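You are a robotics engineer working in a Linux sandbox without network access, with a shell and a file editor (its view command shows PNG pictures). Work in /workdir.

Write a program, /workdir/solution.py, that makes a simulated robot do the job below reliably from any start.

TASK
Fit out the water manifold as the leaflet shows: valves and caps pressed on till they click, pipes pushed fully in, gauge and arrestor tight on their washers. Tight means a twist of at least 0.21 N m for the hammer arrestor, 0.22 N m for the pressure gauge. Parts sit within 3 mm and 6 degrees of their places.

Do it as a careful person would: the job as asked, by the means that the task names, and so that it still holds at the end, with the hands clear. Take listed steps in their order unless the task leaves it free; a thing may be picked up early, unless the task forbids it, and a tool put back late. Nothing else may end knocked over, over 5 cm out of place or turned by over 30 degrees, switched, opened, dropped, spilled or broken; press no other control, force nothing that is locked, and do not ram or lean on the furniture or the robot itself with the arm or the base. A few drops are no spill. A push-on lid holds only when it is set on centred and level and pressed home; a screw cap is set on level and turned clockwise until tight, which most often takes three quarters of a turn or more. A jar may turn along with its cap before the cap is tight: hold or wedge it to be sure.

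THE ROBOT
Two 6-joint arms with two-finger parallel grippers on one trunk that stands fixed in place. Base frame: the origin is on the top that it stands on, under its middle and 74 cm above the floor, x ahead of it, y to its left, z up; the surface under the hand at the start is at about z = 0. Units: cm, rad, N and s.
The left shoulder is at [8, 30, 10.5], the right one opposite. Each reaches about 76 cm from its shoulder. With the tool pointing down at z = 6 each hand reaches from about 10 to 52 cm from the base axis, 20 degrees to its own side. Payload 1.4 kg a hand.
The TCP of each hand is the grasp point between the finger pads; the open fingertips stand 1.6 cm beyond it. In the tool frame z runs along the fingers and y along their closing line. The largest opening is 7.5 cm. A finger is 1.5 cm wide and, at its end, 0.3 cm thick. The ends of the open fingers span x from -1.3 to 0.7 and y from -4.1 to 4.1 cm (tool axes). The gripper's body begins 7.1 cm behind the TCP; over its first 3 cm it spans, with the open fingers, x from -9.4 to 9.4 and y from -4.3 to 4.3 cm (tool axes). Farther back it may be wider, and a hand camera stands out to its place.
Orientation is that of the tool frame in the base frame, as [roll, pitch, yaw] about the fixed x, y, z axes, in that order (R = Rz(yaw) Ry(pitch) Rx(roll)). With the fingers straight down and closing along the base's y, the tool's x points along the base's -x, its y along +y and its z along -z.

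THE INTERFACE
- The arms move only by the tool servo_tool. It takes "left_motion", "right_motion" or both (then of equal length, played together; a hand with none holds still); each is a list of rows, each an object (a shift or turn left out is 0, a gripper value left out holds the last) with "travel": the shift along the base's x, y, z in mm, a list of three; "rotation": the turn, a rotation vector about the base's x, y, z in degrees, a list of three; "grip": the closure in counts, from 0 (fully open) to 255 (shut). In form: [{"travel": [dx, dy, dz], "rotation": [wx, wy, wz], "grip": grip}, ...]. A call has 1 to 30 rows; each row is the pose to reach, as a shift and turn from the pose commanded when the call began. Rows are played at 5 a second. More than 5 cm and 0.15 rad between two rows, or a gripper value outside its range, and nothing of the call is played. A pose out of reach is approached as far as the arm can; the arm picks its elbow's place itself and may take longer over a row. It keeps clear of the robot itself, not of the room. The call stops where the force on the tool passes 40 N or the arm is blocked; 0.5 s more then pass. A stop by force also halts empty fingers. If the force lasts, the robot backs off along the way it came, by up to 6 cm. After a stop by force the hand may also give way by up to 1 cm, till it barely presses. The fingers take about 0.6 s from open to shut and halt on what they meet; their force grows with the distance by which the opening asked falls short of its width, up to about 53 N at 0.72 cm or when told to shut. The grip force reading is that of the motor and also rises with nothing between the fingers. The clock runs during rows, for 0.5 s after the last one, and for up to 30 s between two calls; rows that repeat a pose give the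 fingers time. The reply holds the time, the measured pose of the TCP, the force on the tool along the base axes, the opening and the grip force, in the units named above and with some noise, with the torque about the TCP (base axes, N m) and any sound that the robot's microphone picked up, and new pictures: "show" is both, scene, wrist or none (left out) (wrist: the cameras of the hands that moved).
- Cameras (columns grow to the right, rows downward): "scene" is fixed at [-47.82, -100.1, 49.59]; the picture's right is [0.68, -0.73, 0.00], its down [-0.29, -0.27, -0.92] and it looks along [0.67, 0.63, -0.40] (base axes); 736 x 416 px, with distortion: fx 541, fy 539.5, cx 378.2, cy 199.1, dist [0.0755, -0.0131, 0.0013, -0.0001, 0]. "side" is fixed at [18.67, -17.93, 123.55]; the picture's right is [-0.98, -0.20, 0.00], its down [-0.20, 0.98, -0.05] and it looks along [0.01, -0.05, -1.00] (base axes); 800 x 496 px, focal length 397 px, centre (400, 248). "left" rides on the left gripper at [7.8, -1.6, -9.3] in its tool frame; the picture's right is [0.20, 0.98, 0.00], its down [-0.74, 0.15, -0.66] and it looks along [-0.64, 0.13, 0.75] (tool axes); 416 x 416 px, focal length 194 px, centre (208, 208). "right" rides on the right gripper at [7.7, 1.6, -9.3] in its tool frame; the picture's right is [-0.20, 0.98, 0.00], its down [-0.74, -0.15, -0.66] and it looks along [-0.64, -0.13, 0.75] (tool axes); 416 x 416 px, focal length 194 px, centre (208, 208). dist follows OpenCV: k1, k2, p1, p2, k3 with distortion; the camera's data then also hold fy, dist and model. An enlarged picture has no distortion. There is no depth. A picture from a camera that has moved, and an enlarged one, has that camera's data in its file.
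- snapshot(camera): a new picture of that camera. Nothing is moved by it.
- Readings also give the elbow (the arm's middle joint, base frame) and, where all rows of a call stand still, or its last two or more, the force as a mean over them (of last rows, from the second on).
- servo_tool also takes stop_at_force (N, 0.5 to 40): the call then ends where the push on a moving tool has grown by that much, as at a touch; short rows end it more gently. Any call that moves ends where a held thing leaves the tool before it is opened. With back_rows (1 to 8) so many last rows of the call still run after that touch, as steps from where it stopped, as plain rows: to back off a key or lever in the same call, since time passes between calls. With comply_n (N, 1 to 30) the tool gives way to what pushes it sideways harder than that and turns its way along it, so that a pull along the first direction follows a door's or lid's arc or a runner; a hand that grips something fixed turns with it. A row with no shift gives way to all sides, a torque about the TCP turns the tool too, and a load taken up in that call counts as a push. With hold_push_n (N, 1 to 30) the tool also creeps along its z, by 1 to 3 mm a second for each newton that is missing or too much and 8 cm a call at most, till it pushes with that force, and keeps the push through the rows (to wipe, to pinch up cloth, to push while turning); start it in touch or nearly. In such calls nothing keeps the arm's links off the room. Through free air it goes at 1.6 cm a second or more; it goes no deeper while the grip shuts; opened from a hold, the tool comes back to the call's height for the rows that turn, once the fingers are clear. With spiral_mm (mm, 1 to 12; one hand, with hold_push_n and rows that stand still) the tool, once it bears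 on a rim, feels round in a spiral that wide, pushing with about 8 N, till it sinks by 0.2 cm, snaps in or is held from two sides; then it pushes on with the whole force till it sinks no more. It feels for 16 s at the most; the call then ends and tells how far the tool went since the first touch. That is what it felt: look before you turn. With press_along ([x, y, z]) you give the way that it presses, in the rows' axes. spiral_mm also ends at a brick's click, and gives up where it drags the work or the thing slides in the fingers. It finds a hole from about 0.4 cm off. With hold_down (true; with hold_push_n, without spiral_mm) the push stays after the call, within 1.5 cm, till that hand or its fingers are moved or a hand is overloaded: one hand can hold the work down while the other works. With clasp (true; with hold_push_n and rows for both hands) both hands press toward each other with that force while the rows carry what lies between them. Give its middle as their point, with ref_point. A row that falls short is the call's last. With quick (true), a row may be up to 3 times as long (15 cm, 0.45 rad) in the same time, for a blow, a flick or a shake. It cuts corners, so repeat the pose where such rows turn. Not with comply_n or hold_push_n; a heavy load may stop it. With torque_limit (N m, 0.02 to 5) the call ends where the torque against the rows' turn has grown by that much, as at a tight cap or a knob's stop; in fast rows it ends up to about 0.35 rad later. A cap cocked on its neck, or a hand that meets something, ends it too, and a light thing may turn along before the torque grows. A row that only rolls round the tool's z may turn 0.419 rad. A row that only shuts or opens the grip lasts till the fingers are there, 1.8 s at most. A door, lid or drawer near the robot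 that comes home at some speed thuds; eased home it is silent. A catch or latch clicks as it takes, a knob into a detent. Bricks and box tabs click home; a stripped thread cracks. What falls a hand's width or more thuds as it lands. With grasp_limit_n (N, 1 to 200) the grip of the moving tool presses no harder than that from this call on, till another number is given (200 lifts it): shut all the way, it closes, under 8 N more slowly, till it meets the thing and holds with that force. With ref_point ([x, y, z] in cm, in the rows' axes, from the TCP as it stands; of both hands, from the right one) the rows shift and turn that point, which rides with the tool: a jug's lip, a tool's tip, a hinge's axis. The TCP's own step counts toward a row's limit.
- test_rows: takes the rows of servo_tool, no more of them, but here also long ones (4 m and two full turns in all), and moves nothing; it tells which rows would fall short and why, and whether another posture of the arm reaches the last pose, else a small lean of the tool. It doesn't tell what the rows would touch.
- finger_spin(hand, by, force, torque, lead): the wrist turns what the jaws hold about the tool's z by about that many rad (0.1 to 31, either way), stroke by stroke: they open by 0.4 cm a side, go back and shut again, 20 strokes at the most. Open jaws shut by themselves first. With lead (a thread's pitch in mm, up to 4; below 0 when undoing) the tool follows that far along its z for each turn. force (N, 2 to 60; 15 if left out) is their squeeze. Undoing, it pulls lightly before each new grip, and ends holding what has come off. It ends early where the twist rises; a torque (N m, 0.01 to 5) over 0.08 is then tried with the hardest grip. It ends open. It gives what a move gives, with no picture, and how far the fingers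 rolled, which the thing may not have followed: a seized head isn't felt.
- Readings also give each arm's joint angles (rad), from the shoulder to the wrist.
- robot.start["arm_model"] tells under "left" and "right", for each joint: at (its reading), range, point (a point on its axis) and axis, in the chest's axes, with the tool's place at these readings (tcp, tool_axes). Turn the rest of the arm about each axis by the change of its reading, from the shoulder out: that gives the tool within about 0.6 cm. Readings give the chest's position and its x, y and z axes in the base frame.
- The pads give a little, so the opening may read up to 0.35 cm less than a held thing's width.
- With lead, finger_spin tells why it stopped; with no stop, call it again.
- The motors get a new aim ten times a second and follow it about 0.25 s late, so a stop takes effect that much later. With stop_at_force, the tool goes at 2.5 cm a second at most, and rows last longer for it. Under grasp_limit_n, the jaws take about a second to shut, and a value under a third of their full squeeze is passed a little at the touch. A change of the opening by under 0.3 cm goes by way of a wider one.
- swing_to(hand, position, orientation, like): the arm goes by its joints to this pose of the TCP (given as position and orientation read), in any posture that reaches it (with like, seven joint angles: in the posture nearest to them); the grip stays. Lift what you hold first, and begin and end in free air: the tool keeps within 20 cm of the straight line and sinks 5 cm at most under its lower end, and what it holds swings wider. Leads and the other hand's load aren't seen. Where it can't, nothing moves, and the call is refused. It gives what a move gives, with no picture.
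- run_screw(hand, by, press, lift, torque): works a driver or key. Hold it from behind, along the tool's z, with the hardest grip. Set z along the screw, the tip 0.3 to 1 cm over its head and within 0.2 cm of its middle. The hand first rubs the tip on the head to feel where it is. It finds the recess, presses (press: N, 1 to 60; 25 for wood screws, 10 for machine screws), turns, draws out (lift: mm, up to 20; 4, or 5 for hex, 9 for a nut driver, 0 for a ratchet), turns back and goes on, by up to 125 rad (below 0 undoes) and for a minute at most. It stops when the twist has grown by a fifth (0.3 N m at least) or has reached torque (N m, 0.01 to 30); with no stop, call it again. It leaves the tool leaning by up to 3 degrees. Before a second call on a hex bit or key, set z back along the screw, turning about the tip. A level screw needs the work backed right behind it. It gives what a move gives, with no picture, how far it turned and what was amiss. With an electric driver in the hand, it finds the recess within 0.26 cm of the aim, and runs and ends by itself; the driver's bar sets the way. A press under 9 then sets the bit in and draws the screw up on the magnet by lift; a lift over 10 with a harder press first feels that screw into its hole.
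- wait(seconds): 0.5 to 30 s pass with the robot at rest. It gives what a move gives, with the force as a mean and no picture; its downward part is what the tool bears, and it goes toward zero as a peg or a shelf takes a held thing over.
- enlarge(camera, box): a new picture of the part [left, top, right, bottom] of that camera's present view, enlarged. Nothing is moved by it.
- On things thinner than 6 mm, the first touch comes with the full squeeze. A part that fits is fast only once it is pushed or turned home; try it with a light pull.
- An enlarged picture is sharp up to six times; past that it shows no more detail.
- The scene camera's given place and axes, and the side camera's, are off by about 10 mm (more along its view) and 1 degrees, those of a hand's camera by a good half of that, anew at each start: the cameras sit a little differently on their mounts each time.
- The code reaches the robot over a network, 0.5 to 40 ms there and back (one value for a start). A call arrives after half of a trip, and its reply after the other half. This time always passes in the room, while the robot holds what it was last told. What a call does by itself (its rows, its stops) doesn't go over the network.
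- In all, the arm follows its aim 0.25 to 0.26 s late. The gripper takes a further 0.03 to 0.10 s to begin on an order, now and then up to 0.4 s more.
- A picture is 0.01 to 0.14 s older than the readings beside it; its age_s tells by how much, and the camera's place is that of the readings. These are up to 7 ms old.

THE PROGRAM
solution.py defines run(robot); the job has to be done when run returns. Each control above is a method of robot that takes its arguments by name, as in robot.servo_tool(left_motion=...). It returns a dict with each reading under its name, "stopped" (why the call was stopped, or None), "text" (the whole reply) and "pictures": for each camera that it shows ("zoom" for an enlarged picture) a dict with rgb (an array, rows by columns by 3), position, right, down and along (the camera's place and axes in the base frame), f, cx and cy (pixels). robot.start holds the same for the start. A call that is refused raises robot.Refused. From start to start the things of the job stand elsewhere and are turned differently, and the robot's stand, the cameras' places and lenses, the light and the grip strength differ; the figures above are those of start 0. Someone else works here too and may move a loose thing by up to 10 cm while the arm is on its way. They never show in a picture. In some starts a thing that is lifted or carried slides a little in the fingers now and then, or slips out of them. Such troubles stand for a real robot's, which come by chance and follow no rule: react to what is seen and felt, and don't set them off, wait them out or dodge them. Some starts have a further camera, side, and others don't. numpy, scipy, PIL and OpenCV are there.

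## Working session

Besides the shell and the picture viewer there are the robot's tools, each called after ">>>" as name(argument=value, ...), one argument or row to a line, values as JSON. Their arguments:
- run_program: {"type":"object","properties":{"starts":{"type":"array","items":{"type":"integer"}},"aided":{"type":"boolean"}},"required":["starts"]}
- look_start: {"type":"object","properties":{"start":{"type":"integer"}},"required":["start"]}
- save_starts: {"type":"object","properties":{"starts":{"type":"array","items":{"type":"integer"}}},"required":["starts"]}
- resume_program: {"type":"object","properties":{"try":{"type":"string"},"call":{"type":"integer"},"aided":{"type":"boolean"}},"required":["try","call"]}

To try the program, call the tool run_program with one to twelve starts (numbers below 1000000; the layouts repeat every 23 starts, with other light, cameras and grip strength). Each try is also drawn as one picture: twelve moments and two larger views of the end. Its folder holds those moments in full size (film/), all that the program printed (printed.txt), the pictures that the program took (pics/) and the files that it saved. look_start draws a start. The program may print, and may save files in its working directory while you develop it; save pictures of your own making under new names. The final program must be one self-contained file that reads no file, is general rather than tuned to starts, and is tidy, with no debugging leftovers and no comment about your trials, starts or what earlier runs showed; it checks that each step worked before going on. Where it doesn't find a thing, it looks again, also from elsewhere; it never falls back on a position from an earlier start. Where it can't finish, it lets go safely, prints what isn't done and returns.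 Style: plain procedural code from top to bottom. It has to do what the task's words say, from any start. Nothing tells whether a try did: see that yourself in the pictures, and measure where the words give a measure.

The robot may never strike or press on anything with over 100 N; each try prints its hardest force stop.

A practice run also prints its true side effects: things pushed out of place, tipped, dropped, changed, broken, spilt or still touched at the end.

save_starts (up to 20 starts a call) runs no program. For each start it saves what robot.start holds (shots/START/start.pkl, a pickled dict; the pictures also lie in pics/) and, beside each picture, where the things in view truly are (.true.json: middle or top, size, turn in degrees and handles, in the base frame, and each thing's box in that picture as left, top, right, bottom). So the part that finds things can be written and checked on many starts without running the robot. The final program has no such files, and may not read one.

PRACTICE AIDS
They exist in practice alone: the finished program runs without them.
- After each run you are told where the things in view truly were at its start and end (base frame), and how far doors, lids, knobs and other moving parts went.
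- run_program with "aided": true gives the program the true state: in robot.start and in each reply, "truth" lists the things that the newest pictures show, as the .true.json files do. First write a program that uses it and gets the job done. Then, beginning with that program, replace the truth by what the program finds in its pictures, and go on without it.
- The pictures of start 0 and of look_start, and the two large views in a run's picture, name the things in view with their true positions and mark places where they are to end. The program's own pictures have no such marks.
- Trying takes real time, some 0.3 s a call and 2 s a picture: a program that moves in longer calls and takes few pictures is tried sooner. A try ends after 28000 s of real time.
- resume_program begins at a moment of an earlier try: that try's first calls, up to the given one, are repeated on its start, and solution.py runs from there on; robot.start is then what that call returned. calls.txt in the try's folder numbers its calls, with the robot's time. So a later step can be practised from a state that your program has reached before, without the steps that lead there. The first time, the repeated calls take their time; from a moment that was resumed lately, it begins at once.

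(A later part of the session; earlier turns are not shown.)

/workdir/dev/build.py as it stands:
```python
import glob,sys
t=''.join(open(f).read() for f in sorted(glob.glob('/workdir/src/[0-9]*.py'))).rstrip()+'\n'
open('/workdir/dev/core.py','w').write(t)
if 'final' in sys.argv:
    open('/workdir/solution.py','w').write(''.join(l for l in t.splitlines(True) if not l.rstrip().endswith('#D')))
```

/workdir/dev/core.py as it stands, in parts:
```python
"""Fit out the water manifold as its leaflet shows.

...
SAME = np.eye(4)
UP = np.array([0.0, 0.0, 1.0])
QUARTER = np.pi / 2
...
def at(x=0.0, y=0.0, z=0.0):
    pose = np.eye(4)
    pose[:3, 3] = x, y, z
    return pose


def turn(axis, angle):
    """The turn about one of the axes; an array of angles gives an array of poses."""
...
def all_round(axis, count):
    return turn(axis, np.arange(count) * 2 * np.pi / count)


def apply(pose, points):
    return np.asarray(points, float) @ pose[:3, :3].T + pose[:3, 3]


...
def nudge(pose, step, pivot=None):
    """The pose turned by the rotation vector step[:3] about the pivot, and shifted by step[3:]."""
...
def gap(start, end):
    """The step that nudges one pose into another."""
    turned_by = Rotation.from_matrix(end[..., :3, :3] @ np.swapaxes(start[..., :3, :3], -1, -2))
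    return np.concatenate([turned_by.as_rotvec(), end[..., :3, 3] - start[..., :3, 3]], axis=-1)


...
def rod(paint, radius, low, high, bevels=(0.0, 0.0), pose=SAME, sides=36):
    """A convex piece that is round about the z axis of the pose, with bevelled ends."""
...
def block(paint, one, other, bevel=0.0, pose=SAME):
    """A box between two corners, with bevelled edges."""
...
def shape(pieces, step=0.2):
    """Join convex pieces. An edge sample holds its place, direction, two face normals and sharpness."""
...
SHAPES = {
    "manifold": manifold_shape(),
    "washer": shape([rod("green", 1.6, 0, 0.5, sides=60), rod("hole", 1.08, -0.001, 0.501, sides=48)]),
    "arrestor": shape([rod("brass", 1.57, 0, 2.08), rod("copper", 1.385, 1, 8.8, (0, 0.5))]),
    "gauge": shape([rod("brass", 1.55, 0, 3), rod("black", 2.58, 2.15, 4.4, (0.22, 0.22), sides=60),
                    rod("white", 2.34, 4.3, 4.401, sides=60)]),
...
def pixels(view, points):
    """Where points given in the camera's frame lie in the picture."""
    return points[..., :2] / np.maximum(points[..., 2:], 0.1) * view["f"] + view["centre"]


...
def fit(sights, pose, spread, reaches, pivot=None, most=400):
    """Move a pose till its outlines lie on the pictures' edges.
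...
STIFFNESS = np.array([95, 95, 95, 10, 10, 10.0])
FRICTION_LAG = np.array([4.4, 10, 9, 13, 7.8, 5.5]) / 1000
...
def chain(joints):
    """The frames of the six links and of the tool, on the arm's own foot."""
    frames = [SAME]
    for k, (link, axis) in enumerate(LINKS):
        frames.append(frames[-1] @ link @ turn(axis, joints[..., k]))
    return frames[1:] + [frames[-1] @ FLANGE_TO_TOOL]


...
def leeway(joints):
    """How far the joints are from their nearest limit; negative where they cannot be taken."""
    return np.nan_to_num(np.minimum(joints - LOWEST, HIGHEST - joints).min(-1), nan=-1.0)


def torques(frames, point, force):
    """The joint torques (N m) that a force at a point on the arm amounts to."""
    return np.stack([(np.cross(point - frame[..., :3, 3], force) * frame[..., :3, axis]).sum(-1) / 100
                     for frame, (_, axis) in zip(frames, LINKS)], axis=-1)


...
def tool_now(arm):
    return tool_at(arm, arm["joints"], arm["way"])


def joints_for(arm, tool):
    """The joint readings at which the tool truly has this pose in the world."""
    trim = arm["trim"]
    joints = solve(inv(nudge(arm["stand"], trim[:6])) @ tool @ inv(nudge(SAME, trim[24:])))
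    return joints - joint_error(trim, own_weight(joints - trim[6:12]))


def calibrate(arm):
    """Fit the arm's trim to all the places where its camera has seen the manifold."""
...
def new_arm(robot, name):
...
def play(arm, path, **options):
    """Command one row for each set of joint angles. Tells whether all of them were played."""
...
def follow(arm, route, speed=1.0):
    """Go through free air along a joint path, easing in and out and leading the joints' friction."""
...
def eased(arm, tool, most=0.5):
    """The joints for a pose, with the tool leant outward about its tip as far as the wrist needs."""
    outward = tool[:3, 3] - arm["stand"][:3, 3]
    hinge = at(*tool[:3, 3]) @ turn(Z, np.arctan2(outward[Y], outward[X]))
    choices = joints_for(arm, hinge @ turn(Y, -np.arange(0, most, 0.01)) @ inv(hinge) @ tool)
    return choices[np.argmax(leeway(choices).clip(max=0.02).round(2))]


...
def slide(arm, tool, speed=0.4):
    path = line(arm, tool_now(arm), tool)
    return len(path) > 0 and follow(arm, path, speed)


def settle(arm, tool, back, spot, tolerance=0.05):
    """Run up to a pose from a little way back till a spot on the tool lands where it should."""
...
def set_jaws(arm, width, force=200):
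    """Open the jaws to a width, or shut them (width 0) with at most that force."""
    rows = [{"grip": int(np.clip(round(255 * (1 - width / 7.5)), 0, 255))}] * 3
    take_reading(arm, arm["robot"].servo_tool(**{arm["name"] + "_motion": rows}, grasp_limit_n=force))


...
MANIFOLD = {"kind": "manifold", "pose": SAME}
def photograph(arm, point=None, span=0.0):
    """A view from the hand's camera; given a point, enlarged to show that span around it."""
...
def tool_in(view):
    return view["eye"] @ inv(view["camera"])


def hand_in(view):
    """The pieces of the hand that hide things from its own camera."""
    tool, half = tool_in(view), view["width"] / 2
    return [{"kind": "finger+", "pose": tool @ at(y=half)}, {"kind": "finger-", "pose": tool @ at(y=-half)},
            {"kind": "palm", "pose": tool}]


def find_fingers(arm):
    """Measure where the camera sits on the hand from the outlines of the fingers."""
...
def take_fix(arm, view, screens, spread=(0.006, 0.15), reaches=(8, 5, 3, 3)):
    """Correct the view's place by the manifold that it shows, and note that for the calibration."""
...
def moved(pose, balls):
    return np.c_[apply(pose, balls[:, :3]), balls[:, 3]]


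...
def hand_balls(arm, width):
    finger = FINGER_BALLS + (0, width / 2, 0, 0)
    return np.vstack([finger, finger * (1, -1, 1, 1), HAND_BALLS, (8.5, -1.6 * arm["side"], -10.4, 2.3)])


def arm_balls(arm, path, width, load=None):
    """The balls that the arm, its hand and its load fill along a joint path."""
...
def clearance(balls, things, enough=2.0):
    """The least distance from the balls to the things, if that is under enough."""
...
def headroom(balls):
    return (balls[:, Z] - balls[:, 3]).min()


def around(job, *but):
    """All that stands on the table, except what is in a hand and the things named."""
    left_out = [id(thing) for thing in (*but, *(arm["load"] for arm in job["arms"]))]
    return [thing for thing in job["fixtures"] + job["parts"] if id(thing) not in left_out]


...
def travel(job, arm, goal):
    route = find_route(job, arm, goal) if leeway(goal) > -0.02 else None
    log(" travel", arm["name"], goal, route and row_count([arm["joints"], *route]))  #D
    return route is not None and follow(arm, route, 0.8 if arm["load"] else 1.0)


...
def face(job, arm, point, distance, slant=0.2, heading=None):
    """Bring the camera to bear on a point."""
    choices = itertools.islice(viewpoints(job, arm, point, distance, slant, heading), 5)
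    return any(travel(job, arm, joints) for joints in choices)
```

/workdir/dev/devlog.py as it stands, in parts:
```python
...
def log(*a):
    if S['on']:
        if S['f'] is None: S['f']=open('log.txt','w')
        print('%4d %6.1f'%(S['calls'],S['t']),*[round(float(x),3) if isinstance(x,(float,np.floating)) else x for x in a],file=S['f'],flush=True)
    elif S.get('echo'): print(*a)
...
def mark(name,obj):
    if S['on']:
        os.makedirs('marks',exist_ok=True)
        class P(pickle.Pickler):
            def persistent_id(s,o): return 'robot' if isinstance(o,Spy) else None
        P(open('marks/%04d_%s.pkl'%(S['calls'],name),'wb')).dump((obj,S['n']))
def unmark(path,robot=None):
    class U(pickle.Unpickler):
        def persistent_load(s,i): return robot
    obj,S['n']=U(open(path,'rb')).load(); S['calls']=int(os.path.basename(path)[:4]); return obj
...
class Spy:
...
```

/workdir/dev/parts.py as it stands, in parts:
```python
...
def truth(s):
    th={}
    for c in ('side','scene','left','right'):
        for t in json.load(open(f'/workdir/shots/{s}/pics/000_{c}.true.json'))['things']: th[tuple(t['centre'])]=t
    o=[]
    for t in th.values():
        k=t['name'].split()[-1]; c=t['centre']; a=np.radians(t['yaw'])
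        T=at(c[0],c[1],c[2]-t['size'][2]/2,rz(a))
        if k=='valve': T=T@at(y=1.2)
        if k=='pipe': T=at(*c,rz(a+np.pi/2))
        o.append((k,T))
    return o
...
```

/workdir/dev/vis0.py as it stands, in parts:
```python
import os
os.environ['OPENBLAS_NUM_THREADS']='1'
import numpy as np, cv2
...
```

```bash
cd /workdir/src; cat > 65_grasp.py <<'E'
# ---------------------------------------------------------------- choosing grasps

FLIP = np.array([SAME, turn(Y, np.pi)])
ROUND = all_round(Z, 24)
# The turns that leave a part looking the same.
ALIKE = {"washer": (FLIP[:, None] @ at(z=-0.25) @ ROUND).reshape(-1, 4, 4) + (at(z=0.25) - SAME),
         "pipe": (FLIP[:, None] @ ROUND).reshape(-1, 4, 4), "arrestor": ROUND, "gauge": ROUND, "cap": ROUND,
         "valve": SAME[None], "handle": all_round(Z, 2)}
# Where a part can be pinched: a frame whose y is the closing line, the width there, how far beyond
# the TCP that frame lies, and what it costs to fit the part when held so.
PINCHES = {
    "washer": [(at(z=0.25), 3.2, 1.0, 0), (at(z=0.25), 3.2, 1.3, 1)],
    "arrestor": [(at(z=3.9), 2.77, 0.0, 0), (at(z=4.4), 2.77, 0.5, 1), (at(z=7), 2.77, 0.3, 4)],
    "gauge": [(at(z=3.27), 5.16, 0.2, 0), (at(z=3.27), 5.16, 0.7, 1)],
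    "cap": [(at(z=1.7), 2.52, 0.3, 0), (at(z=1.5), 2.52, 0.6, 1)],
    "valve": [(at(z=z) @ turn(Z, yaw * QUARTER), 2.8, depth, cost)
              for z, yaws, depth, cost in ((3.6, (1, 3), 0.2, 0), (4.4, (1, 3), 0.4, 2), (1.4, (0, 2), 0.4, 9))
              for yaw in yaws],
    "pipe": [(at(z=z), 1.6, 0.95, cost) for z, cost in ((-2.2, 0), (-1, 1), (0, 2))],
    "handle": [(at(z=1.05), 1.6, 0.8, 0), (at(z=1.05) @ turn(Z, QUARTER), 4.0, 0.8, 3)],
}
# The turns in which a part can be set down on the table on its way.
RESTS = {"washer": [SAME], "arrestor": [SAME], "gauge": [SAME], "cap": [SAME, turn(Y, QUARTER)],
         "valve": [SAME, turn(Y, QUARTER), turn(Y, -QUARTER)], "pipe": [turn(Y, QUARTER)],
         "handle": [SAME, turn(X, QUARTER)]}
HAND_CORNERS = np.array([(0.5, 0, 1.55, 1), (-0.5, 0, 1.55, 1), (-10, 0, -6, 1), (10.5, 0, -9, 1)]).T
SPARE = 1.8


def resting(kind, pose, level=0.0):
    """The pose raised or lowered till the part's lowest point is at that level."""
    return at(z=level - apply(pose, SHAPES[kind]["points"])[:, Z].min()) @ pose


def grasps(arm, kind):
    """The ways to hold a part, each with the tool's pose on it."""
    found = []
    for (frame, width, depth, cost), lean in itertools.product(PINCHES[kind], np.radians(np.arange(-180, 180, 10))):
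        pose = frame @ turn(Y, np.pi + lean) @ at(z=-depth)
        if clearance(moved(pose, hand_balls(arm, width + 0.4)), [{"kind": kind, "pose": SAME}]) > 0.1:
            slant = abs(lean) - 1.9 if kind == "pipe" else lean
            found.append({"arm": arm, "pose": pose, "width": width,
                          "cost": cost + 10 * slant ** 2 if abs(slant) < 0.9 else np.inf})
    return found


def free_spots(job, part):
    """Bare places on the table that are handy for the one arm, for the other and for both."""
    spots = np.array(list(itertools.product(np.arange(-22, 15, 3.0), np.arange(-45, 46, 3.0), [1.0], [0.0])))
    room = np.array([clearance(spot[None], around(job, part), 9.0) for spot in spots])
    reach = np.array([abs(norm(spots[:, :2] - arm["stand"][:2, 3], axis=1) - 32) for arm in job["arms"]])
    chosen = []
    for awkward in (*reach, reach.max(0), reach.max(0)):
        taken = [norm(spots - spot, axis=1) < 8 for spot in chosen]
        best = np.argmax(room - (awkward / 7) ** 2 - 99 * np.any([room < 4.5, *taken], axis=0))
        chosen.append(spots[best])
    return [at(*spot[:2]) for spot in chosen]


def crowding(job, part, place, grasp, joints):
    """What it costs that the open hand, coming down to this grasp, passes close to other things."""
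    arm = grasp["arm"]
    balls = arm_balls(arm, joints, grasp["width"] + SPARE)
    if headroom(balls) < -0.05:
        return np.inf
    balls = np.vstack([balls, moved(at(z=2), balls), moved(at(z=5), balls)])
    if place is not None:
        balls = np.vstack([balls, moved(place, np.c_[SHAPES[part["kind"]]["edges"][:60, :3], np.full(60, 0.5)])])
    rooms = np.array([clearance(balls, [thing], 1.0) for thing in around(job, part)])
    return np.inf if rooms.min() < -0.1 else 8 * ((1 - rooms) ** 2).sum() + 100 * (0.1 - rooms).clip(0).sum()


def plan(job, part, goal, stopovers):
    """The first move on the cheapest way to take a part to its goal, perhaps by way of the stopovers.

    A stage is a pose of the part; a hold is one grasp of it at one stage. Gives the move and the cost.
    """
    kind = part["kind"]
    stages = np.array([part["pose"], goal, *stopovers])
    ways = [grasp for arm in job["arms"] for grasp in grasps(arm, kind)]
    places = (stages[:, None] @ ALIKE[kind]).reshape(-1, 4, 4)
    stage_of = np.repeat(np.arange(len(stages)), len(ALIKE[kind]))
    right_way = (stage_of != 1) | (places[:, :3, Z] @ goal[:3, Z] > 0)
    holds = []
    for number, grasp in enumerate(ways):
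        tools = places @ grasp["pose"]
        slope = abs(tools[:, Z, Y])
        fair = np.flatnonzero(right_way & (slope < 0.28) & (tools[:, Z, Z] < -0.2)
                              & ((tools[:, Z] @ HAND_CORNERS).min(1) > -0.1))
        joints = joints_for(grasp["arm"], tools[fair])
        slack = np.minimum(leeway(joints), leeway(joints_for(grasp["arm"], at(z=2.5) @ tools[fair])) + 0.03)
        cost = 30 * (0.25 - slack).clip(0) ** 2 + 4 * (1 + tools[fair, Z, Z]) + 10 * slope[fair]
        holds.append(np.c_[fair, np.full(len(fair), number), cost + 0.1 * abs(joints[:, 5]), joints][slack > 0.04])
    holds = np.vstack(holds)
    place, way, cost = holds[:, 0].astype(int), holds[:, 1].astype(int), holds[:, 2]
    stage, checked = stage_of[place], set()

    def cheapest(values, groups, count):
        least = np.full(count, np.inf)
        np.minimum.at(least, groups, values)
        return least

    while len(checked) < 1500:
        puts = [np.where(stage == 1, cost + np.array([grasp["cost"] for grasp in ways])[way], np.inf)]
        takes = [cost + cheapest(puts[0], way, len(ways))[way]]
        for _ in range(3 if len(stopovers) else 0):
            puts.append(np.where(stage > 1, cost + 6 + cheapest(takes[-1], stage, len(stages))[stage], np.inf))
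            takes.append(cost + cheapest(puts[-1], way, len(ways))[way])
        totals = [np.min(take[stage == 0], initial=np.inf) for take in takes]
        if min(totals) == np.inf:
            break
        steps, here = [], 0
        for level in range(np.argmin(totals), -1, -1):
            steps.append(np.argmin(np.where(stage == here, takes[level], np.inf)))
            steps.append(np.argmin(np.where(way == way[steps[-1]], puts[level], np.inf)))
            here = stage[steps[-1]]
        if checked.issuperset(steps):
            grasp = ways[way[steps[0]]]
            log("plan", kind, len(holds), len(checked), totals, grasp["arm"]["name"], cost[steps], holds[steps, 3:])  #D
            return dict(grasp, start=places[place[steps[0]]], end=places[place[steps[1]]],
                        final=len(steps) == 2), min(totals)
        for k in set(steps) - checked:
            cost[k] += crowding(job, part, places[place[k]] if stage[k] > 1 else None, ways[way[k]], holds[k, 3:])
            checked.add(k)
    return None, np.inf


def next_move(job, part, goal):
    """How to take the part straight to its goal or, if that is too awkward, to a better place first."""
    move, cost = plan(job, part, goal, [])
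    if cost > 16:
        kind = part["kind"]
        stopovers = [resting(kind, spot @ yaw @ rest) for spot in free_spots(job, part) for rest in RESTS[kind]
                     for yaw in all_round(Z, 1 if len(ALIKE[kind]) > 2 and rest[Z, Z] > 0.9 else 8)]
        move = plan(job, part, goal, stopovers)[0] or move
    return move


E
cat > 70_handle.py <<'E'
# ---------------------------------------------------------------- picking up and holding

STANDING = np.array([0.004, 0.004, 0.3, 1.0, 1.0, 0.05])
IN_HAND = np.array([0.03, 0.1, 0.06, 0.25, 0.06, 0.2])
CLOSELY = (24, 14, 8, 5, 3, 3)


def middle(part):
    return apply(part["pose"], SHAPES[part["kind"]]["middle"])


def span(part):
    return 2 * SHAPES[part["kind"]]["size"] + 5


def screens_for(job, view, *but):
    """The things that stand in a view."""
    return [thing for thing in job["parts"] if all(thing is not other for other in but)
            and abs(pixels(view, apply(inv(view["eye"]), middle(thing))) - len(view["rgb"]) / 2).max() < 400]


def unspun(kind, pose, like):
    """A fitted pose without the spin about its axis that a round part picks up unseen."""
    if len(ALIKE[kind]) <= 2:
        return pose
    relative = inv(pose) @ like
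    return pose @ turn(Z, np.arctan2(relative[1, 0] - relative[0, 1], relative[0, 0] + relative[1, 1]))


def check_place(job, arm, part, spread=STANDING):
    """Look closely at a part and correct its pose. Tells whether it is there."""
    view = photograph(arm, middle(part), span(part))
    sights = [(view, part["kind"], SAME, hand_in(view) + [MANIFOLD] + screens_for(job, view, part))]
    pose, score, _ = fit(sights, part["pose"], spread, CLOSELY)
    pose = unspun(part["kind"], pose, part["pose"])
    log(" check_place", part["kind"], view["id"], score, gap(part["pose"], pose) * ([57.3] * 3 + [1] * 3), pose[:3, 3])  #D
    mark("fit%04d" % view["id"], (view["eye"], part["kind"], pose))  #D
    if score > 0.25:
        part["pose"] = pose
    return score > 0.25


def check_hold(arm, view):
    """Measure how the part sits between the fingers. Tells whether it is there."""
    part = arm["load"]
    view = dict(view, eye=arm["camera"])
    held, score, _ = fit([(view, part["kind"], SAME, hand_in(view))], part["held"], IN_HAND, CLOSELY[1:], np.zeros(3))
    held = unspun(part["kind"], held, part["held"])
    log(" check_hold", part["kind"], view["id"], score, gap(part["held"], held) * ([57.3] * 3 + [1] * 3), held[:3, 3], arm["width"])  #D
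    mark("fit%04d" % view["id"], (view["eye"], part["kind"], held))  #D
    if score > 0.25:
        part["held"] = held
    return score > 0.25


def top_of(part):
    return apply(part["pose"], SHAPES[part["kind"]]["points"])[:, Z].max()


def pick_up(job, part, move):
    """Take a part from where it lies. Tells whether it is in the hand afterwards."""
    arm, grasp = move["arm"], move["pose"]
    part["pose"] = move["start"]
    above = at(z=top_of(part) + 4 - (part["pose"] @ grasp)[Z, 3])
    set_jaws(arm, 7.5)
    if not travel(job, arm, eased(arm, above @ part["pose"] @ grasp)) or not check_place(job, arm, part):
        return False
    set_jaws(arm, move["width"] + SPARE)
    settle(arm, part["pose"] @ grasp, 2 * UP, UP, 0.08)
    check_place(job, arm, part)
    if norm(gap(tool_now(arm), part["pose"] @ grasp)[3:]) > 0.15:
        settle(arm, part["pose"] @ grasp, 1.5 * UP, UP, 0.08)
    held = inv(tool_now(arm)) @ part["pose"]
    log(" grasp off", gap(inv(grasp), held), arm["force"])  #D
    set_jaws(arm, 0)
    part["held"], arm["load"] = at(y=-apply(held @ grasp, (0, 0, 0))[Y]) @ held, part
    slide(arm, at(z=4) @ tool_now(arm))
    return check_hold(arm, photograph(arm, apply(tool_now(arm) @ part["held"], SHAPES[part["kind"]]["middle"]), span(part)))


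E
cd ..; python dev/build.py; cat > dev/ex.py <<'E'
import os; os.environ['OPENBLAS_NUM_THREADS']='1'
import sys,json,glob
from core import *
import devlog
def true_parts(s,M=at(30,-30)):
    th={}
    for c in ('side','scene','left','right'):
        for t in json.load(open(f'/workdir/shots/{s}/pics/000_{c}.true.json'))['things']: th[tuple(t['centre'])]=t
    o=[]
    for t in th.values():
        k=t['name'].split()[-1]; c=t['centre']; a=np.radians(t['yaw'])
        T=at(c[0],c[1],c[2]-t['size'][2]/2)@turn(Z,a)
        if k=='valve': T=T@at(y=1.2)
        if k=='pipe': T=at(*c)@turn(Z,a+np.pi/2)@turn(Y,np.pi/2)
        o.append(dict(kind=k,pose=inv(M)@T,colour=t['name'].split()[0]))
    return o
def setup(robot,s):
    arm=new_arm(robot,'right'); arm['stand']=inv(at(30,-30))@arm['foot']
    job=dict(arms=[arm],fixtures=[MANIFOLD],parts=true_parts(s))
    g,a={1:((17.6,-17.5),(46.6,-17.9)),2:((30.6,-58.3),(21.5,-8.0))}[s]
    job['parts']+=[dict(kind='gauge',pose=at(g[0]-30,g[1]+30)),dict(kind='arrestor',pose=at(a[0]-30,a[1]+30))]
    extra(job)
    follow(arm,[np.array([-1.2,-.1,1.6,1.3,0,0])])
    find_fingers(arm)
    for k,(y,h,sl) in enumerate([(-10,0,.2),(10,0,.2),(12,1.5,.6),(12,-1.5,.5),(-12,1.5,.5),(-15,-1.5,.6),(-15,0,.5),(0,0,.6),(18,0,.5),(15,3,.3)]):
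        face(job,arm,(0,y,4),24,sl,h); v=photograph(arm)
        if k<3:
            e=v['eye']; sc=hand_in(v)
            c=[fit([(v,'manifold',SAME,sc)],e@turn(X,a)@turn(Y,b)@inv(e),[.1]*3+[3]*3,(20,12,8,4),np.array([0,y,4.]),200) for a in (-.06,0,.06) for b in (-.06,0,.06)]
            v['eye']=inv(max(c,key=lambda c:c[1])[0])@e
        take_fix(arm,v,[],(.04,1),(12,8,5,3)); calibrate(arm)
        take_fix(arm,photograph(arm,(0,y,4),26),[],(.02,.5),(12,8,5,3,3)); calibrate(arm)
    log(arm['trim'][:6],np.degrees(arm['trim'][6:27]),arm['trim'][27:])
    return job
def extra(job):
    SHAPES['mast']=shape([rod('black',5.5,0,60)],3); SHAPES['card']=shape([block('white',(0,-25,0),(5,25,30),pose=turn(Y,.5))],3)
    job['fixtures']=[MANIFOLD,dict(kind='mast',pose=at(-30,30)),dict(kind='card',pose=at(21))]
def resume(robot,path):
    job=devlog.unmark(sorted(glob.glob(path))[-1],robot); extra(job); return job
def align(job,arm,part,goal,back,tip=(0,0,0)):
    for k in range(4):
        if k==0: travel(job,arm,eased(arm,at(*back)@goal@inv(part['held'])))
        else: settle(arm,goal@inv(part['held']),np.array(back),apply(part['held'],tip))
        v=photograph(arm,apply(goal,tip),20); part['pose']=tool_now(arm)@part['held']
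        take_fix(arm,v,screens_for(job,v)); calibrate(arm); mark("fit%04d" % v["id"], (v["eye"], 'manifold', SAME))
        check_hold(arm,photograph(arm,middle(part),span(part)))
        e=gap(goal@at(*tip),tool_now(arm)@part['held']@at(*tip)); e2=gap(goal@at(*tip),tool_in(v)@part['held']@at(*tip))
        log('ALIGN',np.degrees(e[:3]),e[3:],'direct',e2[3:])
        if k and norm(e[3:])<.1: break
def push(arm,part,goal,way,depth,forces,tip=(0,0,0)):
    way=np.array(way,float); T0=goal@inv(part['held'])
    def st(tag):
        e=gap(goal@at(*tip),tool_now(arm)@part['held']@at(*tip)); log('PUSH',tag,np.degrees(e[:3]),e[3:],'F',arm['force'],'w',arm['width'],(1000*(arm['aim']-arm['joints'])).round())
    for d in np.arange(depth-.6,-.01,-.6).tolist()+[0]:
        q=joints_for(arm,at(*(-way*d))@T0); sg=np.clip((q-joints_for(arm,at(*(-way*(d+1)))@T0))/.004,-1,1)
        play(arm,[q+FRICTION_LAG*sg]*3); st(round(d,1))
    for F in forces:
        fr=chain(q+arm['trim'][6:12]); B=inv(nudge(arm['stand'],arm['trim'][:6]))
        qq=q+FRICTION_LAG*sg+torques(fr,apply(B@goal,tip),B[:3,:3]@way*F)/STIFFNESS
        play(arm,[(arm['aim']+qq)/2]+[qq]*3); st('F%d'%F)
def let_go(job,arm,part,goal,w):
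    set_jaws(arm,w+1.5); arm['load']=None; part['pose']=goal; slide(arm,at(z=5.5)@tool_now(arm)); check_place(job,arm,part,[.03,.03,.2,.05,.05,.5])
E
cat > solution.py <<'E'
import sys
sys.path.insert(0,'/workdir/dev')
from ex import *
def run(robot):
    robot=devlog.Spy(robot); job=setup(robot,1); arm=job['arms'][0]; mark('job',job)
    P=lambda k:[p for p in job['parts'] if p['kind']==k]
    for part,goal,depth,F in ((P('washer')[0],at(0,-21.5,5.28),2.2,[3,0]),(P('washer')[1],at(0,21.5,5.28),2.2,[3,0]),(P('cap')[0],at(0,-14.7,5.42),2.5,[5,10,15,20,25,30,0]),(P('valve')[0],at(0,-3.9,5.42)@turn(Z,-QUARTER),2.5,[5,10,15,20,25,30,0])):
        m=next_move(job,part,goal); log('PICK',pick_up(job,part,m)); goal=m['end']
        align(job,arm,part,at(z=depth)@goal,(0,0,1.5)); mark('job',job)
        push(arm,part,goal,(0,0,-1),depth,F); let_go(job,arm,part,goal,m['width']); mark('job',job)
E
```

```text
(no output)
```

>>> run_program(
  starts=[1],
)

```text
start 1: the program ran to its end; ended at 335 s after 227 calls; force stops 0; side effects: none; picture: runs/009_start1/film.png
truly, at the start (base frame, cm): red tee handle middle [24.1, 20.0, 0.9], turned 167.0 degrees; red pipe middle [11.0, 3.4, 0.8], turned -111.0 degrees; red tee handle middle [39.1, -32.1, 0.9], turned -13.0 degrees; red pipe middle [13.5, -4.6, 0.8], turned -62.0 degrees; blue tee handle middle [40.1, 4.6, 0.9], turned -109.0 degrees; blue pipe middle [37.5, 13.9, 0.8], turned -126.0 degrees; blue tee handle middle [48.5, -4.6, 0.9], turned -71.0 degrees; blue pipe middle [18.4, -10.8, 0.8], turned -88.0 degrees; fiber washer middle [21.0, -63.4, 1.8], turned -90.0 degrees; fiber washer middle [20.9, -69.6, 1.8], turned -93.0 degrees; stop valve middle [29.8, -69.0, 3.4], turned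 52.0 degrees; stop valve middle [43.2, -74.7, 3.4], turned 124.0 degrees; stop valve middle [21.7, -39.2, 3.4], turned 119.0 degrees; stop valve middle [44.0, -42.8, 3.4], turned -152.0 degrees; blanking cap middle [45.2, -54.7, 1.4], turned 15.0 degrees; blanking cap middle [39.8, -20.7, 1.4], turned 153.0 degrees
truly, at the end (base frame, cm): red tee handle middle [24.1, 20.0, 0.9], turned 167.0 degrees; red pipe middle [11.0, 3.4, 0.8], turned -111.0 degrees; red tee handle middle [39.1, -32.1, 0.9], turned -13.0 degrees; red pipe middle [13.5, -4.6, 0.8], turned -62.0 degrees; blue tee handle middle [40.1, 4.6, 0.9], turned -109.0 degrees; blue pipe middle [37.5, 13.9, 0.8], turned -126.0 degrees; blue tee handle middle [48.5, -4.6, 0.9], turned -71.0 degrees; blue pipe middle [18.4, -10.8, 0.8], turned -88.0 degrees; fiber washer middle [30.0, -51.5, 5.7], turned -75.0 degrees; fiber washer middle [30.0, -8.5, 5.7], turned 75.0 degrees; stop valve middle [12.2, -53.9, 3.4], turned 90.0 degrees; stop valve middle [43.2, -74.7, 3.4], turned 124.0 degrees; stop valve middle [21.7, -39.2, 3.4], turned 119.0 degrees; stop valve middle [44.0, -42.8, 3.4], turned -152.0 degrees; blanking cap middle [30.0, -44.7, 6.8], turned 105.0 degrees; blanking cap middle [39.8, -20.7, 1.4], turned 153.0 degrees
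```

```bash
cd /workdir; d=$(ls -d runs/*_start1 | tail -1); echo $d; grep -v follow $d/log.txt | cut -c1-190 | head -190
```

```text
runs/009_start1
   7    7.5 fingers 0.559 [ 0.01 -0.01 -0.   -0.67  0.22  0.48]
   7    7.5  travel right [-0.93  0.12  1.63  1.44 -0.37  0.39] [0.   4.45 0.  ]
   9   10.2   fix 3 400 0.58 [ 0.15 -0.03  0.05 -0.01  0.02  0.01]
   9   10.2 calibrate right 1 [0.02 0.02 0.02]
  10   10.2   fix 4 400 0.6 [ 0.04  0.03  0.06  0.04  0.01 -0.07]
  10   10.2 calibrate right 2 [0.54 0.7  0.7 ]
  10   10.2  travel right [ 0.05 -0.03  1.69  1.39 -0.18  0.58] [0.   5.81 0.  ]
  12   13.2   fix 5 400 0.55 [ 0.01  0.2  -0.    0.    0.01  0.01]
  12   13.2 calibrate right 3 [0.63 1.04 1.23]
  13   13.2   fix 6 400 0.58 [ 0.09  0.04  0.12  0.02  0.   -0.05]
  13   13.2 calibrate right 4 [0.76 1.08 1.15]
  13   13.2  travel right [-0.4   0.13  1.9   1.33 -0.72  0.12] [0.   4.05 0.  ]
  15   16.2   fix 7 374 0.55 [-0.04  0.13 -0.02  0.   -0.    0.  ]
  15   16.2 calibrate right 5 [0.68 0.9  1.12]
  16   16.2   fix 8 400 0.58 [ 0.13  0.17  0.08  0.01 -0.03  0.02]
  16   16.2 calibrate right 6 [0.57 0.95 1.14]
  16   16.2  travel right [ 0.48 -0.16  1.76  1.49  0.22  1.92] [0.  8.3 0. ]
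  18   20.1   fix 9 400 0.5 [ 0.46  0.24 -0.08 -0.14  0.17 -0.04]
  18   20.1 calibrate right 7 [0.6  0.99 1.28]
  19   20.1   fix 10 400 0.61 [ 0.14  0.1  -0.02  0.01  0.01 -0.04]
  19   20.1 calibrate right 8 [0.54 1.04 1.32]
  19   20.1  travel right [-1.36 -0.15  2.09  1.45 -0.54  1.66] [ 0.   12.84  0.  ]
  21   24.6   fix 11 400 0.53 [-0.21  0.21  0.11 -0.11 -0.03 -0.06]
  21   24.6 calibrate right 9 [0.69 0.93 1.36]
  22   24.6   fix 12 400 0.59 [ 0.01  0.23  0.07  0.    0.01 -0.03]
  22   24.6 calibrate right 10 [0.68 0.95 1.36]
  22   24.6  travel right [-0.71 -0.74  2.29  1.04  0.07  1.44] [0.   9.27 0.  ]
  24   28.2   fix 13 400 0.59 [ 0.02  0.06  0.08 -0.06  0.08 -0.02]
  24   28.2 calibrate right 11 [0.72 0.82 1.49]
  25   28.2   fix 14 400 0.6 [-0.   -0.1   0.06 -0.    0.   -0.04]
  25   28.2 calibrate right 12 [0.72 0.85 1.47]
  25   28.2  travel right [-1.54 -0.73  2.53  1.2  -0.67  1.83] [0.   9.42 0.  ]
  27   31.9   fix 15 400 0.56 [-0.1  -0.18 -0.04  0.04 -0.07 -0.13]
  27   31.9 calibrate right 13 [0.67 0.97 1.77]
  28   31.9   fix 16 400 0.59 [ 0.06  0.06 -0.01  0.06 -0.05 -0.11]
  28   31.9 calibrate right 14 [0.65 1.25 1.85]
  28   31.9  travel right [-1.48 -0.61  2.56  1.36 -0.79  0.51] [0.   8.48 0.  ]
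  29   33.2    >> servo_tool right hand out of reach, approached as far as the arm can: row 2 (row 2: the arm would meet the robot's body; short by 1.0 cm and 0.122 rad)
  30   33.2   fix 17 400 0.55 [-0.13 -0.26 -0.04  0.02 -0.07 -0.06]
  30   33.2 calibrate right 15 [0.59 1.18 1.75]
  31   33.2   fix 18 400 0.58 [ 0.09  0.01  0.08  0.03 -0.03 -0.07]
  31   33.2 calibrate right 16 [0.58 1.31 1.56]
  31   33.2  travel right [ 0.08 -0.74  2.41  0.97 -0.34  1.58] [ 0.   12.54  0.  ]
  32   34.6    >> servo_tool right hand out of reach, approached as far as the arm can: row 2 (row 2: joint 6 at its end (1 is at the shoulder); short by 0.8 cm and 0.105 rad)
  33   34.6   fix 19 400 0.54 [-0.23 -0.33 -0.14 -0.02 -0.1  -0.  ]
  33   34.6 calibrate right 17 [0.57 1.33 2.13]
  34   34.6   fix 20 400 0.57 [-0.12 -0.02 -0.09  0.06 -0.02 -0.09]
  34   34.6 calibrate right 18 [0.61 1.43 1.88]
  34   34.6  travel right [-0.06 -0.07  1.86  1.48 -0.36  1.81] [ 0.   11.63  0.  ]
  35   35.7    >> servo_tool right hand out of reach, approached as far as the arm can: row 1 (row 1: joint 6 at its end (1 is at the shoulder); short by 1.7 cm and 0.122 rad)
  36   35.7   fix 21 400 0.55 [-0.29 -0.26  0.13 -0.01 -0.02 -0.01]
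  36   35.7 calibrate right 19 [0.66 1.41 2.03]
  37   35.7   fix 22 400 0.57 [-0.2   0.12  0.13  0.02  0.04 -0.1 ]
  37   35.7 calibrate right 20 [0.72 1.42 2.22]
  37   35.7 [-0.   -0.01  0.    0.09 -0.14 -0.1 ] [ 0.    0.25 -0.61  0.11  0.06  1.93  0.   -0.   -0.01  0.14 -0.25  0.   -0.01 -0.01  0.01 -0.01  0.    0.01  0.4  -0.22  0.1 ] [-0.05 -0.02
  37   35.7 plan washer 830 16 [np.float64(0.29249437361603525)] right [0.01 0.28] [[-1.17  0.56  1.47  1.11  0.    0.11]
 [-0.77  0.37  1.62  1.16 -0.    0.25]]
  38   37.3  travel right [-1.17  0.54  1.37  1.22  0.    0.11] [ 0.   15.94  0.  ]
  39   38.2    >> servo_tool right hand out of reach, approached as far as the arm can: row 1 (row 1: joint 6 at its end (1 is at the shoulder); short by 1.8 cm and 0.122 rad)
  40   38.2  check_place washer 23 0.402 [ 0.02 -0.   -0.   -0.02 -0.13  0.  ] [ -9.02 -33.53   1.55]
  42   40.3    >> servo_tool right hand out of reach, approached as far as the arm can: row 1 (row 1: joint 6 at its end (1 is at the shoulder); short by 1.5 cm and 0.14 rad)
  45   56.9   settle [-0.22  5.86  0.57]
  48   71.2   settle [0.47 0.22 0.79]
  50   79.9   settle [ 0.43 -1.32  0.69]
  52   86.6   settle [ 0.08 -1.38  0.02]
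  54   92.3   settle [ 0.11 -1.23 -0.21]
  56   97.2   settle [ 0.04 -1.08  0.01]
  57   97.2  check_place washer 24 0.267 [ 0.05  0.04  0.   -0.08  0.07 -0.03] [ -9.1  -33.46   1.53]
  59  101.1   settle [-0.22 -0.19  0.11]
  61  104.6   settle [-0.09  0.01  0.11]
  61  104.6  grasp off [ 0.    0.   -0.01 -0.03  0.08  0.11] [ 2.2 -3.4  1.7]
  64  107.9  check_hold washer 25 0.401 [ 1.36  2.04  0.   -0.11 -0.04 -0.01] [-0.14 -0.05  1.35] 2.99
  64  107.9 PICK True
  64  107.9  travel right [-0.77  0.3   1.55  1.25 -0.02  0.25] [0.   3.68 0.87]
  66  110.7   fix 26 400 0.57 [-0.   -0.08 -0.06  0.09 -0.1   0.02]
  66  110.7 calibrate right 21 [0.7  1.5  2.28]
  67  110.7  check_hold washer 27 0.324 [-0.09  1.07  0.03  0.04  0.   -0.02] [-0.1  -0.04  1.34] 2.99
  67  110.7 ALIGN [ 0.86  0.4  -0.31] [ 0.06 -0.1   1.6 ] direct [ 0.02 -0.02  1.6 ]
  69  114.3   settle [-0.16 -0.16  0.22]
  71  117.8   settle [-0.1  -0.1   0.06]
  73  121.3   settle [-0.07 -0.12  0.14]
  75  124.8   settle [-0.05 -0.11  0.01]
  77  128.3   settle [ 0.07 -0.18  0.07]
  79  131.8   settle [-0.01 -0.02 -0.26]
  80  131.8   fix 28 400 0.58 [ 0.13 -0.05 -0.23  0.   -0.1  -0.06]
  80  131.8 calibrate right 22 [0.72 1.54 2.3 ]
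  81  131.8  check_hold washer 29 0.366 [ 0.11  0.15 -0.   -0.01 -0.    0.01] [-0.11 -0.05  1.35] 2.99
  81  131.8 ALIGN [ 0.09  0.31 -0.15] [-0.01 -0.01 -0.26] direct [ 0.01  0.08 -0.21]
  83  135.4   settle [-0.08 -0.14  0.21]
  85  138.9   settle [-0.09 -0.25  0.01]
  87  142.4   settle [ 0.12 -0.08  0.17]
  89  145.9   settle [-0.01 -0.01 -0.07]
  90  145.9   fix 30 400 0.58 [ 0.05 -0.08 -0.2  -0.01 -0.06 -0.05]
  90  145.9 calibrate right 23 [0.78 1.5  2.32]
  91  145.9  check_hold washer 31 0.359 [ 0.23  0.02 -0.01  0.01 -0.   -0.01] [-0.1  -0.05  1.34] 2.99
  91  145.9 ALIGN [-0.36 -0.01 -0.13] [-0.01  0.01 -0.05] direct [ 0.01  0.06 -0.01]
  92  147.2 PUSH 1.6 [-0.36 -0.02 -0.13] [-0.05 -0.09  1.7 ] F [ 1.36 -0.81  1.97] w 2.99 [ -1.  15.   8. -11.  -5.  -2.]
  93  148.4 PUSH 1.0 [-0.46 -0.07 -0.19] [-0.04 -0.11  1.22] F [0.21 0.66 2.03] w 2.99 [ -2.  16.  10. -13.  -6.  -3.]
  94  149.5 PUSH 0.4 [-0.46 -0.08 -0.19] [-0.07 -0.1   0.59] F [0.27 0.44 2.07] w 2.99 [ -1.  18.   8. -12.  -6.  -3.]
  95  150.7 PUSH 0 [-0.46 -0.08 -0.19] [-0.05 -0.11  0.29] F [1.05 0.59 3.76] w 2.99 [ -1.  17.  12. -16.  -6.  -3.]
  96  152.0 PUSH F3 [-0.49 -0.03 -0.14] [-0.03 -0.08  0.25] F [-0.35  0.47  6.06] w 2.99 [ -3.  27.  18. -22.  -2.  -4.]
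  97  153.4 PUSH F0 [-0.46 -0.08 -0.19] [-0.05 -0.11  0.29] F [0.49 0.83 3.48] w 2.99 [ -1.  17.  12. -16.  -6.  -3.]
 100  157.1  check_place washer 32 0.366 [ 0.05  0.68  0.   -0.01 -0.03  0.22] [ -0.01 -21.53   5.5 ]
 100  157.1 plan washer 767 16 [np.float64(0.35857013096716017)] right [0.07 0.29] [[-1.27  0.77  1.12  1.24  0.    0.58]
 [ 0.76  0.38  1.6   1.17 -0.02 -0.32]]
 101  158.7  travel right [-1.27  0.76  1.    1.37  0.    0.58] [0.   5.89 0.87]
 103  161.6  check_place washer 33 0.394 [ 0.02 -0.02  0.    0.01 -0.02 -0.02] [ -9.09 -39.62   1.53]
 106  166.7   settle [ 0.09 -0.02  0.12]
 108  170.4   settle [ 0.12 -0.24  0.38]
 110  174.3   settle [0.05 0.1  0.04]
 111  174.3  check_place washer 34 0.425 [ 0.03 -0.02  0.   -0.02 -0.03 -0.03] [ -9.11 -39.65   1.5 ]
 113  178.0   settle [0.03 0.02 0.02]
 113  178.0  grasp off [ 0.01  0.01 -0.   -0.03 -0.03  0.02] [ 0.1 -0.7  1.4]
 116  181.3  check_hold washer 35 0.452 [-0.19  2.68  0.02 -0.05 -0.02  0.14] [-0.07 -0.02  1.41] 2.99
 116  181.3 PICK True
 116  181.3  travel right [ 0.75  0.31  1.53  1.25 -0.03 -0.33] [ 0.87 20.91  0.87]
 119  189.3   fix 36 400 0.6 [ 0.02  0.08  0.1  -0.01  0.02 -0.12]
 119  189.3 calibrate right 24 [0.72 1.51 2.32]
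 120  189.3  check_hold washer 37 0.418 [ 0.29 -0.76 -0.02 -0.02  0.    0.03] [-0.09 -0.02  1.44] 2.99
 120  189.3 ALIGN [ 0.86 -0.54 -0.14] [0.06 0.04 1.55] direct [0.06 0.02 1.62]
 122  193.0   settle [ 0.13 -0.15  0.25]
 124  196.5   settle [ 0.05 -0.15 -0.1 ]
 126  200.0   settle [-0.03  0.14 -0.06]
 128  203.5   settle [0.14 0.02 0.23]
 130  207.0   settle [-0.    0.17 -0.11]
 132  210.4   settle [ 0.09 -0.02  0.19]
 133  210.4   fix 38 400 0.63 [ 0.06 -0.02  0.02  0.01 -0.01 -0.11]
 133  210.4 calibrate right 25 [0.71 1.52 2.38]
 134  210.4  check_hold washer 39 0.446 [ 0.01  0.15  0.   -0.01 -0.01  0.01] [-0.1  -0.03  1.45] 2.99
 134  210.4 ALIGN [ 0.01 -0.12  0.06] [ 0.11 -0.    0.21] direct [0.11 0.01 0.29]
 136  214.1   settle [ 0.09  0.02 -0.  ]
 138  217.6   settle [0.15 0.03 0.03]
 140  221.1   settle [-0.02 -0.07 -0.06]
 141  221.1   fix 40 400 0.64 [ 0.1   0.01  0.04  0.01  0.01 -0.06]
 141  221.1 calibrate right 26 [0.72 1.58 2.39]
 142  221.1  check_hold washer 41 0.452 [-0.12  0.12  0.01  0.01  0.   -0.01] [-0.09 -0.03  1.44] 2.99
 142  221.1 ALIGN [ 0.07  0.32 -0.04] [-0.03 -0.08 -0.04] direct [-0.04 -0.08  0.  ]
 143  222.4 PUSH 1.6 [ 0.32  0.18 -0.04] [ 0.03 -0.05  1.57] F [0.42 0.2  1.55] w 2.99 [ 3. 10.  5. -9.  6.  3.]
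 144  223.5 PUSH 1.0 [ 0.49 -0.1  -0.04] [0.07 0.04 1.19] F [ 0.12 -0.35  2.1 ] w 2.99 [  1.  14.  10. -12.   5.   1.]
 145  224.7 PUSH 0.4 [ 0.49 -0.1  -0.04] [ 0.11 -0.03  0.67] F [0.   0.27 2.46] w 2.99 [  4.  16.  12. -15.   5.   4.]
 146  225.8 PUSH 0 [ 0.42  0.   -0.04] [0.1  0.02 0.22] F [-0.07  0.21  1.59] w 2.99 [  3.  12.  14. -16.   5.   3.]
 147  227.2 PUSH F3 [ 0.42  0.   -0.04] [0.07 0.06 0.18] F [2.28 1.71 7.49] w 2.99 [  1.  21.  20. -23.   2.   1.]
 148  228.5 PUSH F0 [ 0.42  0.   -0.04] [0.08 0.04 0.21] F [0.34 0.19 2.39] w 2.99 [  2.  12.  14. -15.   5.   2.]
 151  232.0  check_place washer 42 0.084 [ 0.01  0.44 -0.    0.01 -0.01 -0.2 ] [ 0.01 21.49  5.08]
 151  232.0 plan cap 516 2 [np.float64(0.15183017943141014)] right [0.15 0.01] [[-0.66  0.82  1.08  1.23  0.    1.41]
 [-0.55  0.22  1.78  1.15 -0.   -0.05]]
 152  233.5  travel right [-0.66  0.82  0.89  1.42  0.    1.41] [ 0.   22.4   0.87]
 154  239.8  check_place cap 43 0.408 [-0.06  0.06  0.    0.03  0.02  0.  ] [ 15.23 -24.68   0.  ]
 157  244.9   settle [ 0.14 -0.04  0.13]
 159  248.8   settle [-0.05  0.07  0.01]
 160  248.8  check_place cap 44 0.504 [-0.03  0.04 -0.   -0.05 -0.07 -0.  ] [ 15.18 -24.75  -0.  ]
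 160  248.8  grasp off [ 0.   -0.   -0.   -0.13  0.07  0.01] [0.5 0.6 0.8]
 163  252.2  check_hold cap 45 0.594 [ 0.1  -0.11  0.    0.07 -0.01 -0.09] [-0.06 -0.01  1.92] 2.46
 163  252.2 PICK True
 163  252.2  travel right [-0.55  0.21  1.64  1.31 -0.01 -0.05] [ 0.   11.19  0.87]
 165  256.9   fix 46 400 0.58 [-0.02 -0.09 -0.14  0.09  0.02 -0.03]
 165  256.9 calibrate right 27 [0.71 1.48 2.44]
 166  256.9  check_hold cap 47 0.495 [ 0.02  0.18  0.    0.02 -0.   -0.01] [-0.04 -0.01  1.9 ] 2.46
 166  256.9 ALIGN [ 0.1   0.19 -0.25] [ 0.06 -0.04  1.36] direct [-0.01 -0.06  1.39]
 168  260.6   settle [ 0.02  0.01 -0.01]
 169  260.6   fix 48 400 0.57 [-0.11  0.1  -0.26 -0.03 -0.12 -0.05]
 169  260.6 calibrate right 28 [0.69 1.66 2.8 ]
 170  260.6  check_hold cap 49 0.554 [ 0.22 -0.02  0.    0.   -0.01 -0.  ] [-0.04 -0.02  1.9 ] 2.46
 170  260.6 ALIGN [-0.36 -0.23 -0.13] [ 0.01  0.02 -0.01] direct [0.04 0.12 0.04]
 171  261.9 PUSH 1.9 [-0.16 -0.34 -0.24] [-0.02  0.01  2.04] F [0.1  0.49 2.03] w 2.46 [ -1.  18.   5. -11.   0.  -3.]
 172  263.0 PUSH 1.3 [-0.1  -0.24 -0.36] [-0.   -0.04  1.35] F [0.19 0.25 1.9 ] w 2.46 [  1.  15.   6. -10.   0.  -3.]
 173  264.2 PUSH 0.7 [-0.05 -0.14 -0.24] [-0.   -0.02  0.79] F [0.15 0.45 1.48] w 2.46 [ -0.  14.   9. -13.  -0.  -2.]
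 174  265.3 PUSH 0.1 [-0.08 -0.19 -0.36] [ 0.02 -0.02  0.15] F [0.25 0.08 2.42] w 2.46 [ -0.  14.   8. -11.  -0.  -4.]
 175  266.5 PUSH 0 [-0.08 -0.19 -0.36] [ 0.01 -0.02  0.14] F [ 0.91 -0.14  2.68] w 2.46 [ -0.  15.  10. -14.  -0.  -4.]
 176  267.8 PUSH F5 [-0.08 -0.19 -0.36] [-0.   -0.06  0.08] F [0.55 0.14 7.13] w 2.46 [  1.  27.  20. -34.   1.  -3.]
 177  269.2 PUSH F10 [-0.15 -0.09 -0.24] [ 0.03 -0.02  0.03] F [ 0.01 -0.07 10.93] w 2.46 [ -2.  40.  30. -55.  -0.  -4.]
 178  270.5    >> servo_tool heard: snap
 178  270.5 PUSH F15 [-0.22  0.01 -0.35] [-0.03 -0.05 -0.06] F [ 0.64  0.52 15.06] w 2.46 [ -1.  53.  37. -74.  -2.  -6.]
 179  271.9 PUSH F20 [-0.12 -0.04 -0.24] [-0.01 -0.05 -0.1 ] F [-1.89  2.3  17.42] w 2.46 [ -1.  66.  47. -95.   1.  -4.]
 180  273.2 PUSH F25 [-0.22  0.01 -0.24] [-0.01 -0.05 -0.11] F [-0.99  1.46 22.56] w 2.46 [  -2.   80.   58. -116.    0.   -5.]
 181  274.6 PUSH F30 [-0.17  0.11 -0.24] [-0.05 -0.08 -0.16] F [-0.02  0.73 26.42] w 2.46 [  -1.   92.   68. -138.    1.   -4.]
 182  275.9 PUSH F0 [-0.22  0.01 -0.18] [0.05 0.05 0.02] F [-0.66  0.26  2.43] w 2.46 [ -6.  12.   8. -11.  -4.  -6.]
 185  279.2  check_place cap 50 0.474 [-0.18 -0.31 -0.   -0.03  0.02  0.05] [ -0.03 -14.68   5.47]
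 185  279.2 plan valve 795 4 [np.float64(inf), np.float64(6.467166276333289), np.float64(12.46040543558801), np.float64(18.464453200652418)] right [0.1  0.19 0.16 0.02] [[-1.02  0.72  1.15  
 [-1.3  -0.05  2.19  0.95 -0.16 -1.33]
 [-1.54 -0.08  2.24  0.96  0.01  1.57]
 [-0.14  0.07  1.88  1.2  -0.01 -0.17]]
 186  281.8  travel right [-1.02  0.75  0.82  1.4  -0.06 -0.39] [0.   5.15 0.  ]
 188  284.5  check_place valve 51 0.556 [ 0.07  0.04 -0.33  0.06 -0.07 -0.  ] [ -1.08 -38.33  -0.  ]
 191  289.8   settle [ 0.16 -0.06  0.02]
 193  293.7   settle [ 0.02  0.06 -0.09]
 194  293.7  check_place valve 52 0.571 [-0.01  0.04 -0.27 -0.04  0.05 -0.04] [ -1.12 -38.28  -0.05]
 194  293.7  grasp off [-0.    0.    0.01  0.04 -0.04 -0.06] [ 1.4 -1.7  1.1]
 197  297.0  check_hold valve 53 0.546 [ 0.15 -0.    0.37 -0.07 -0.02 -0.04] [ 0.59 -0.01  3.65] 2.7
 197  297.0 PICK True
```

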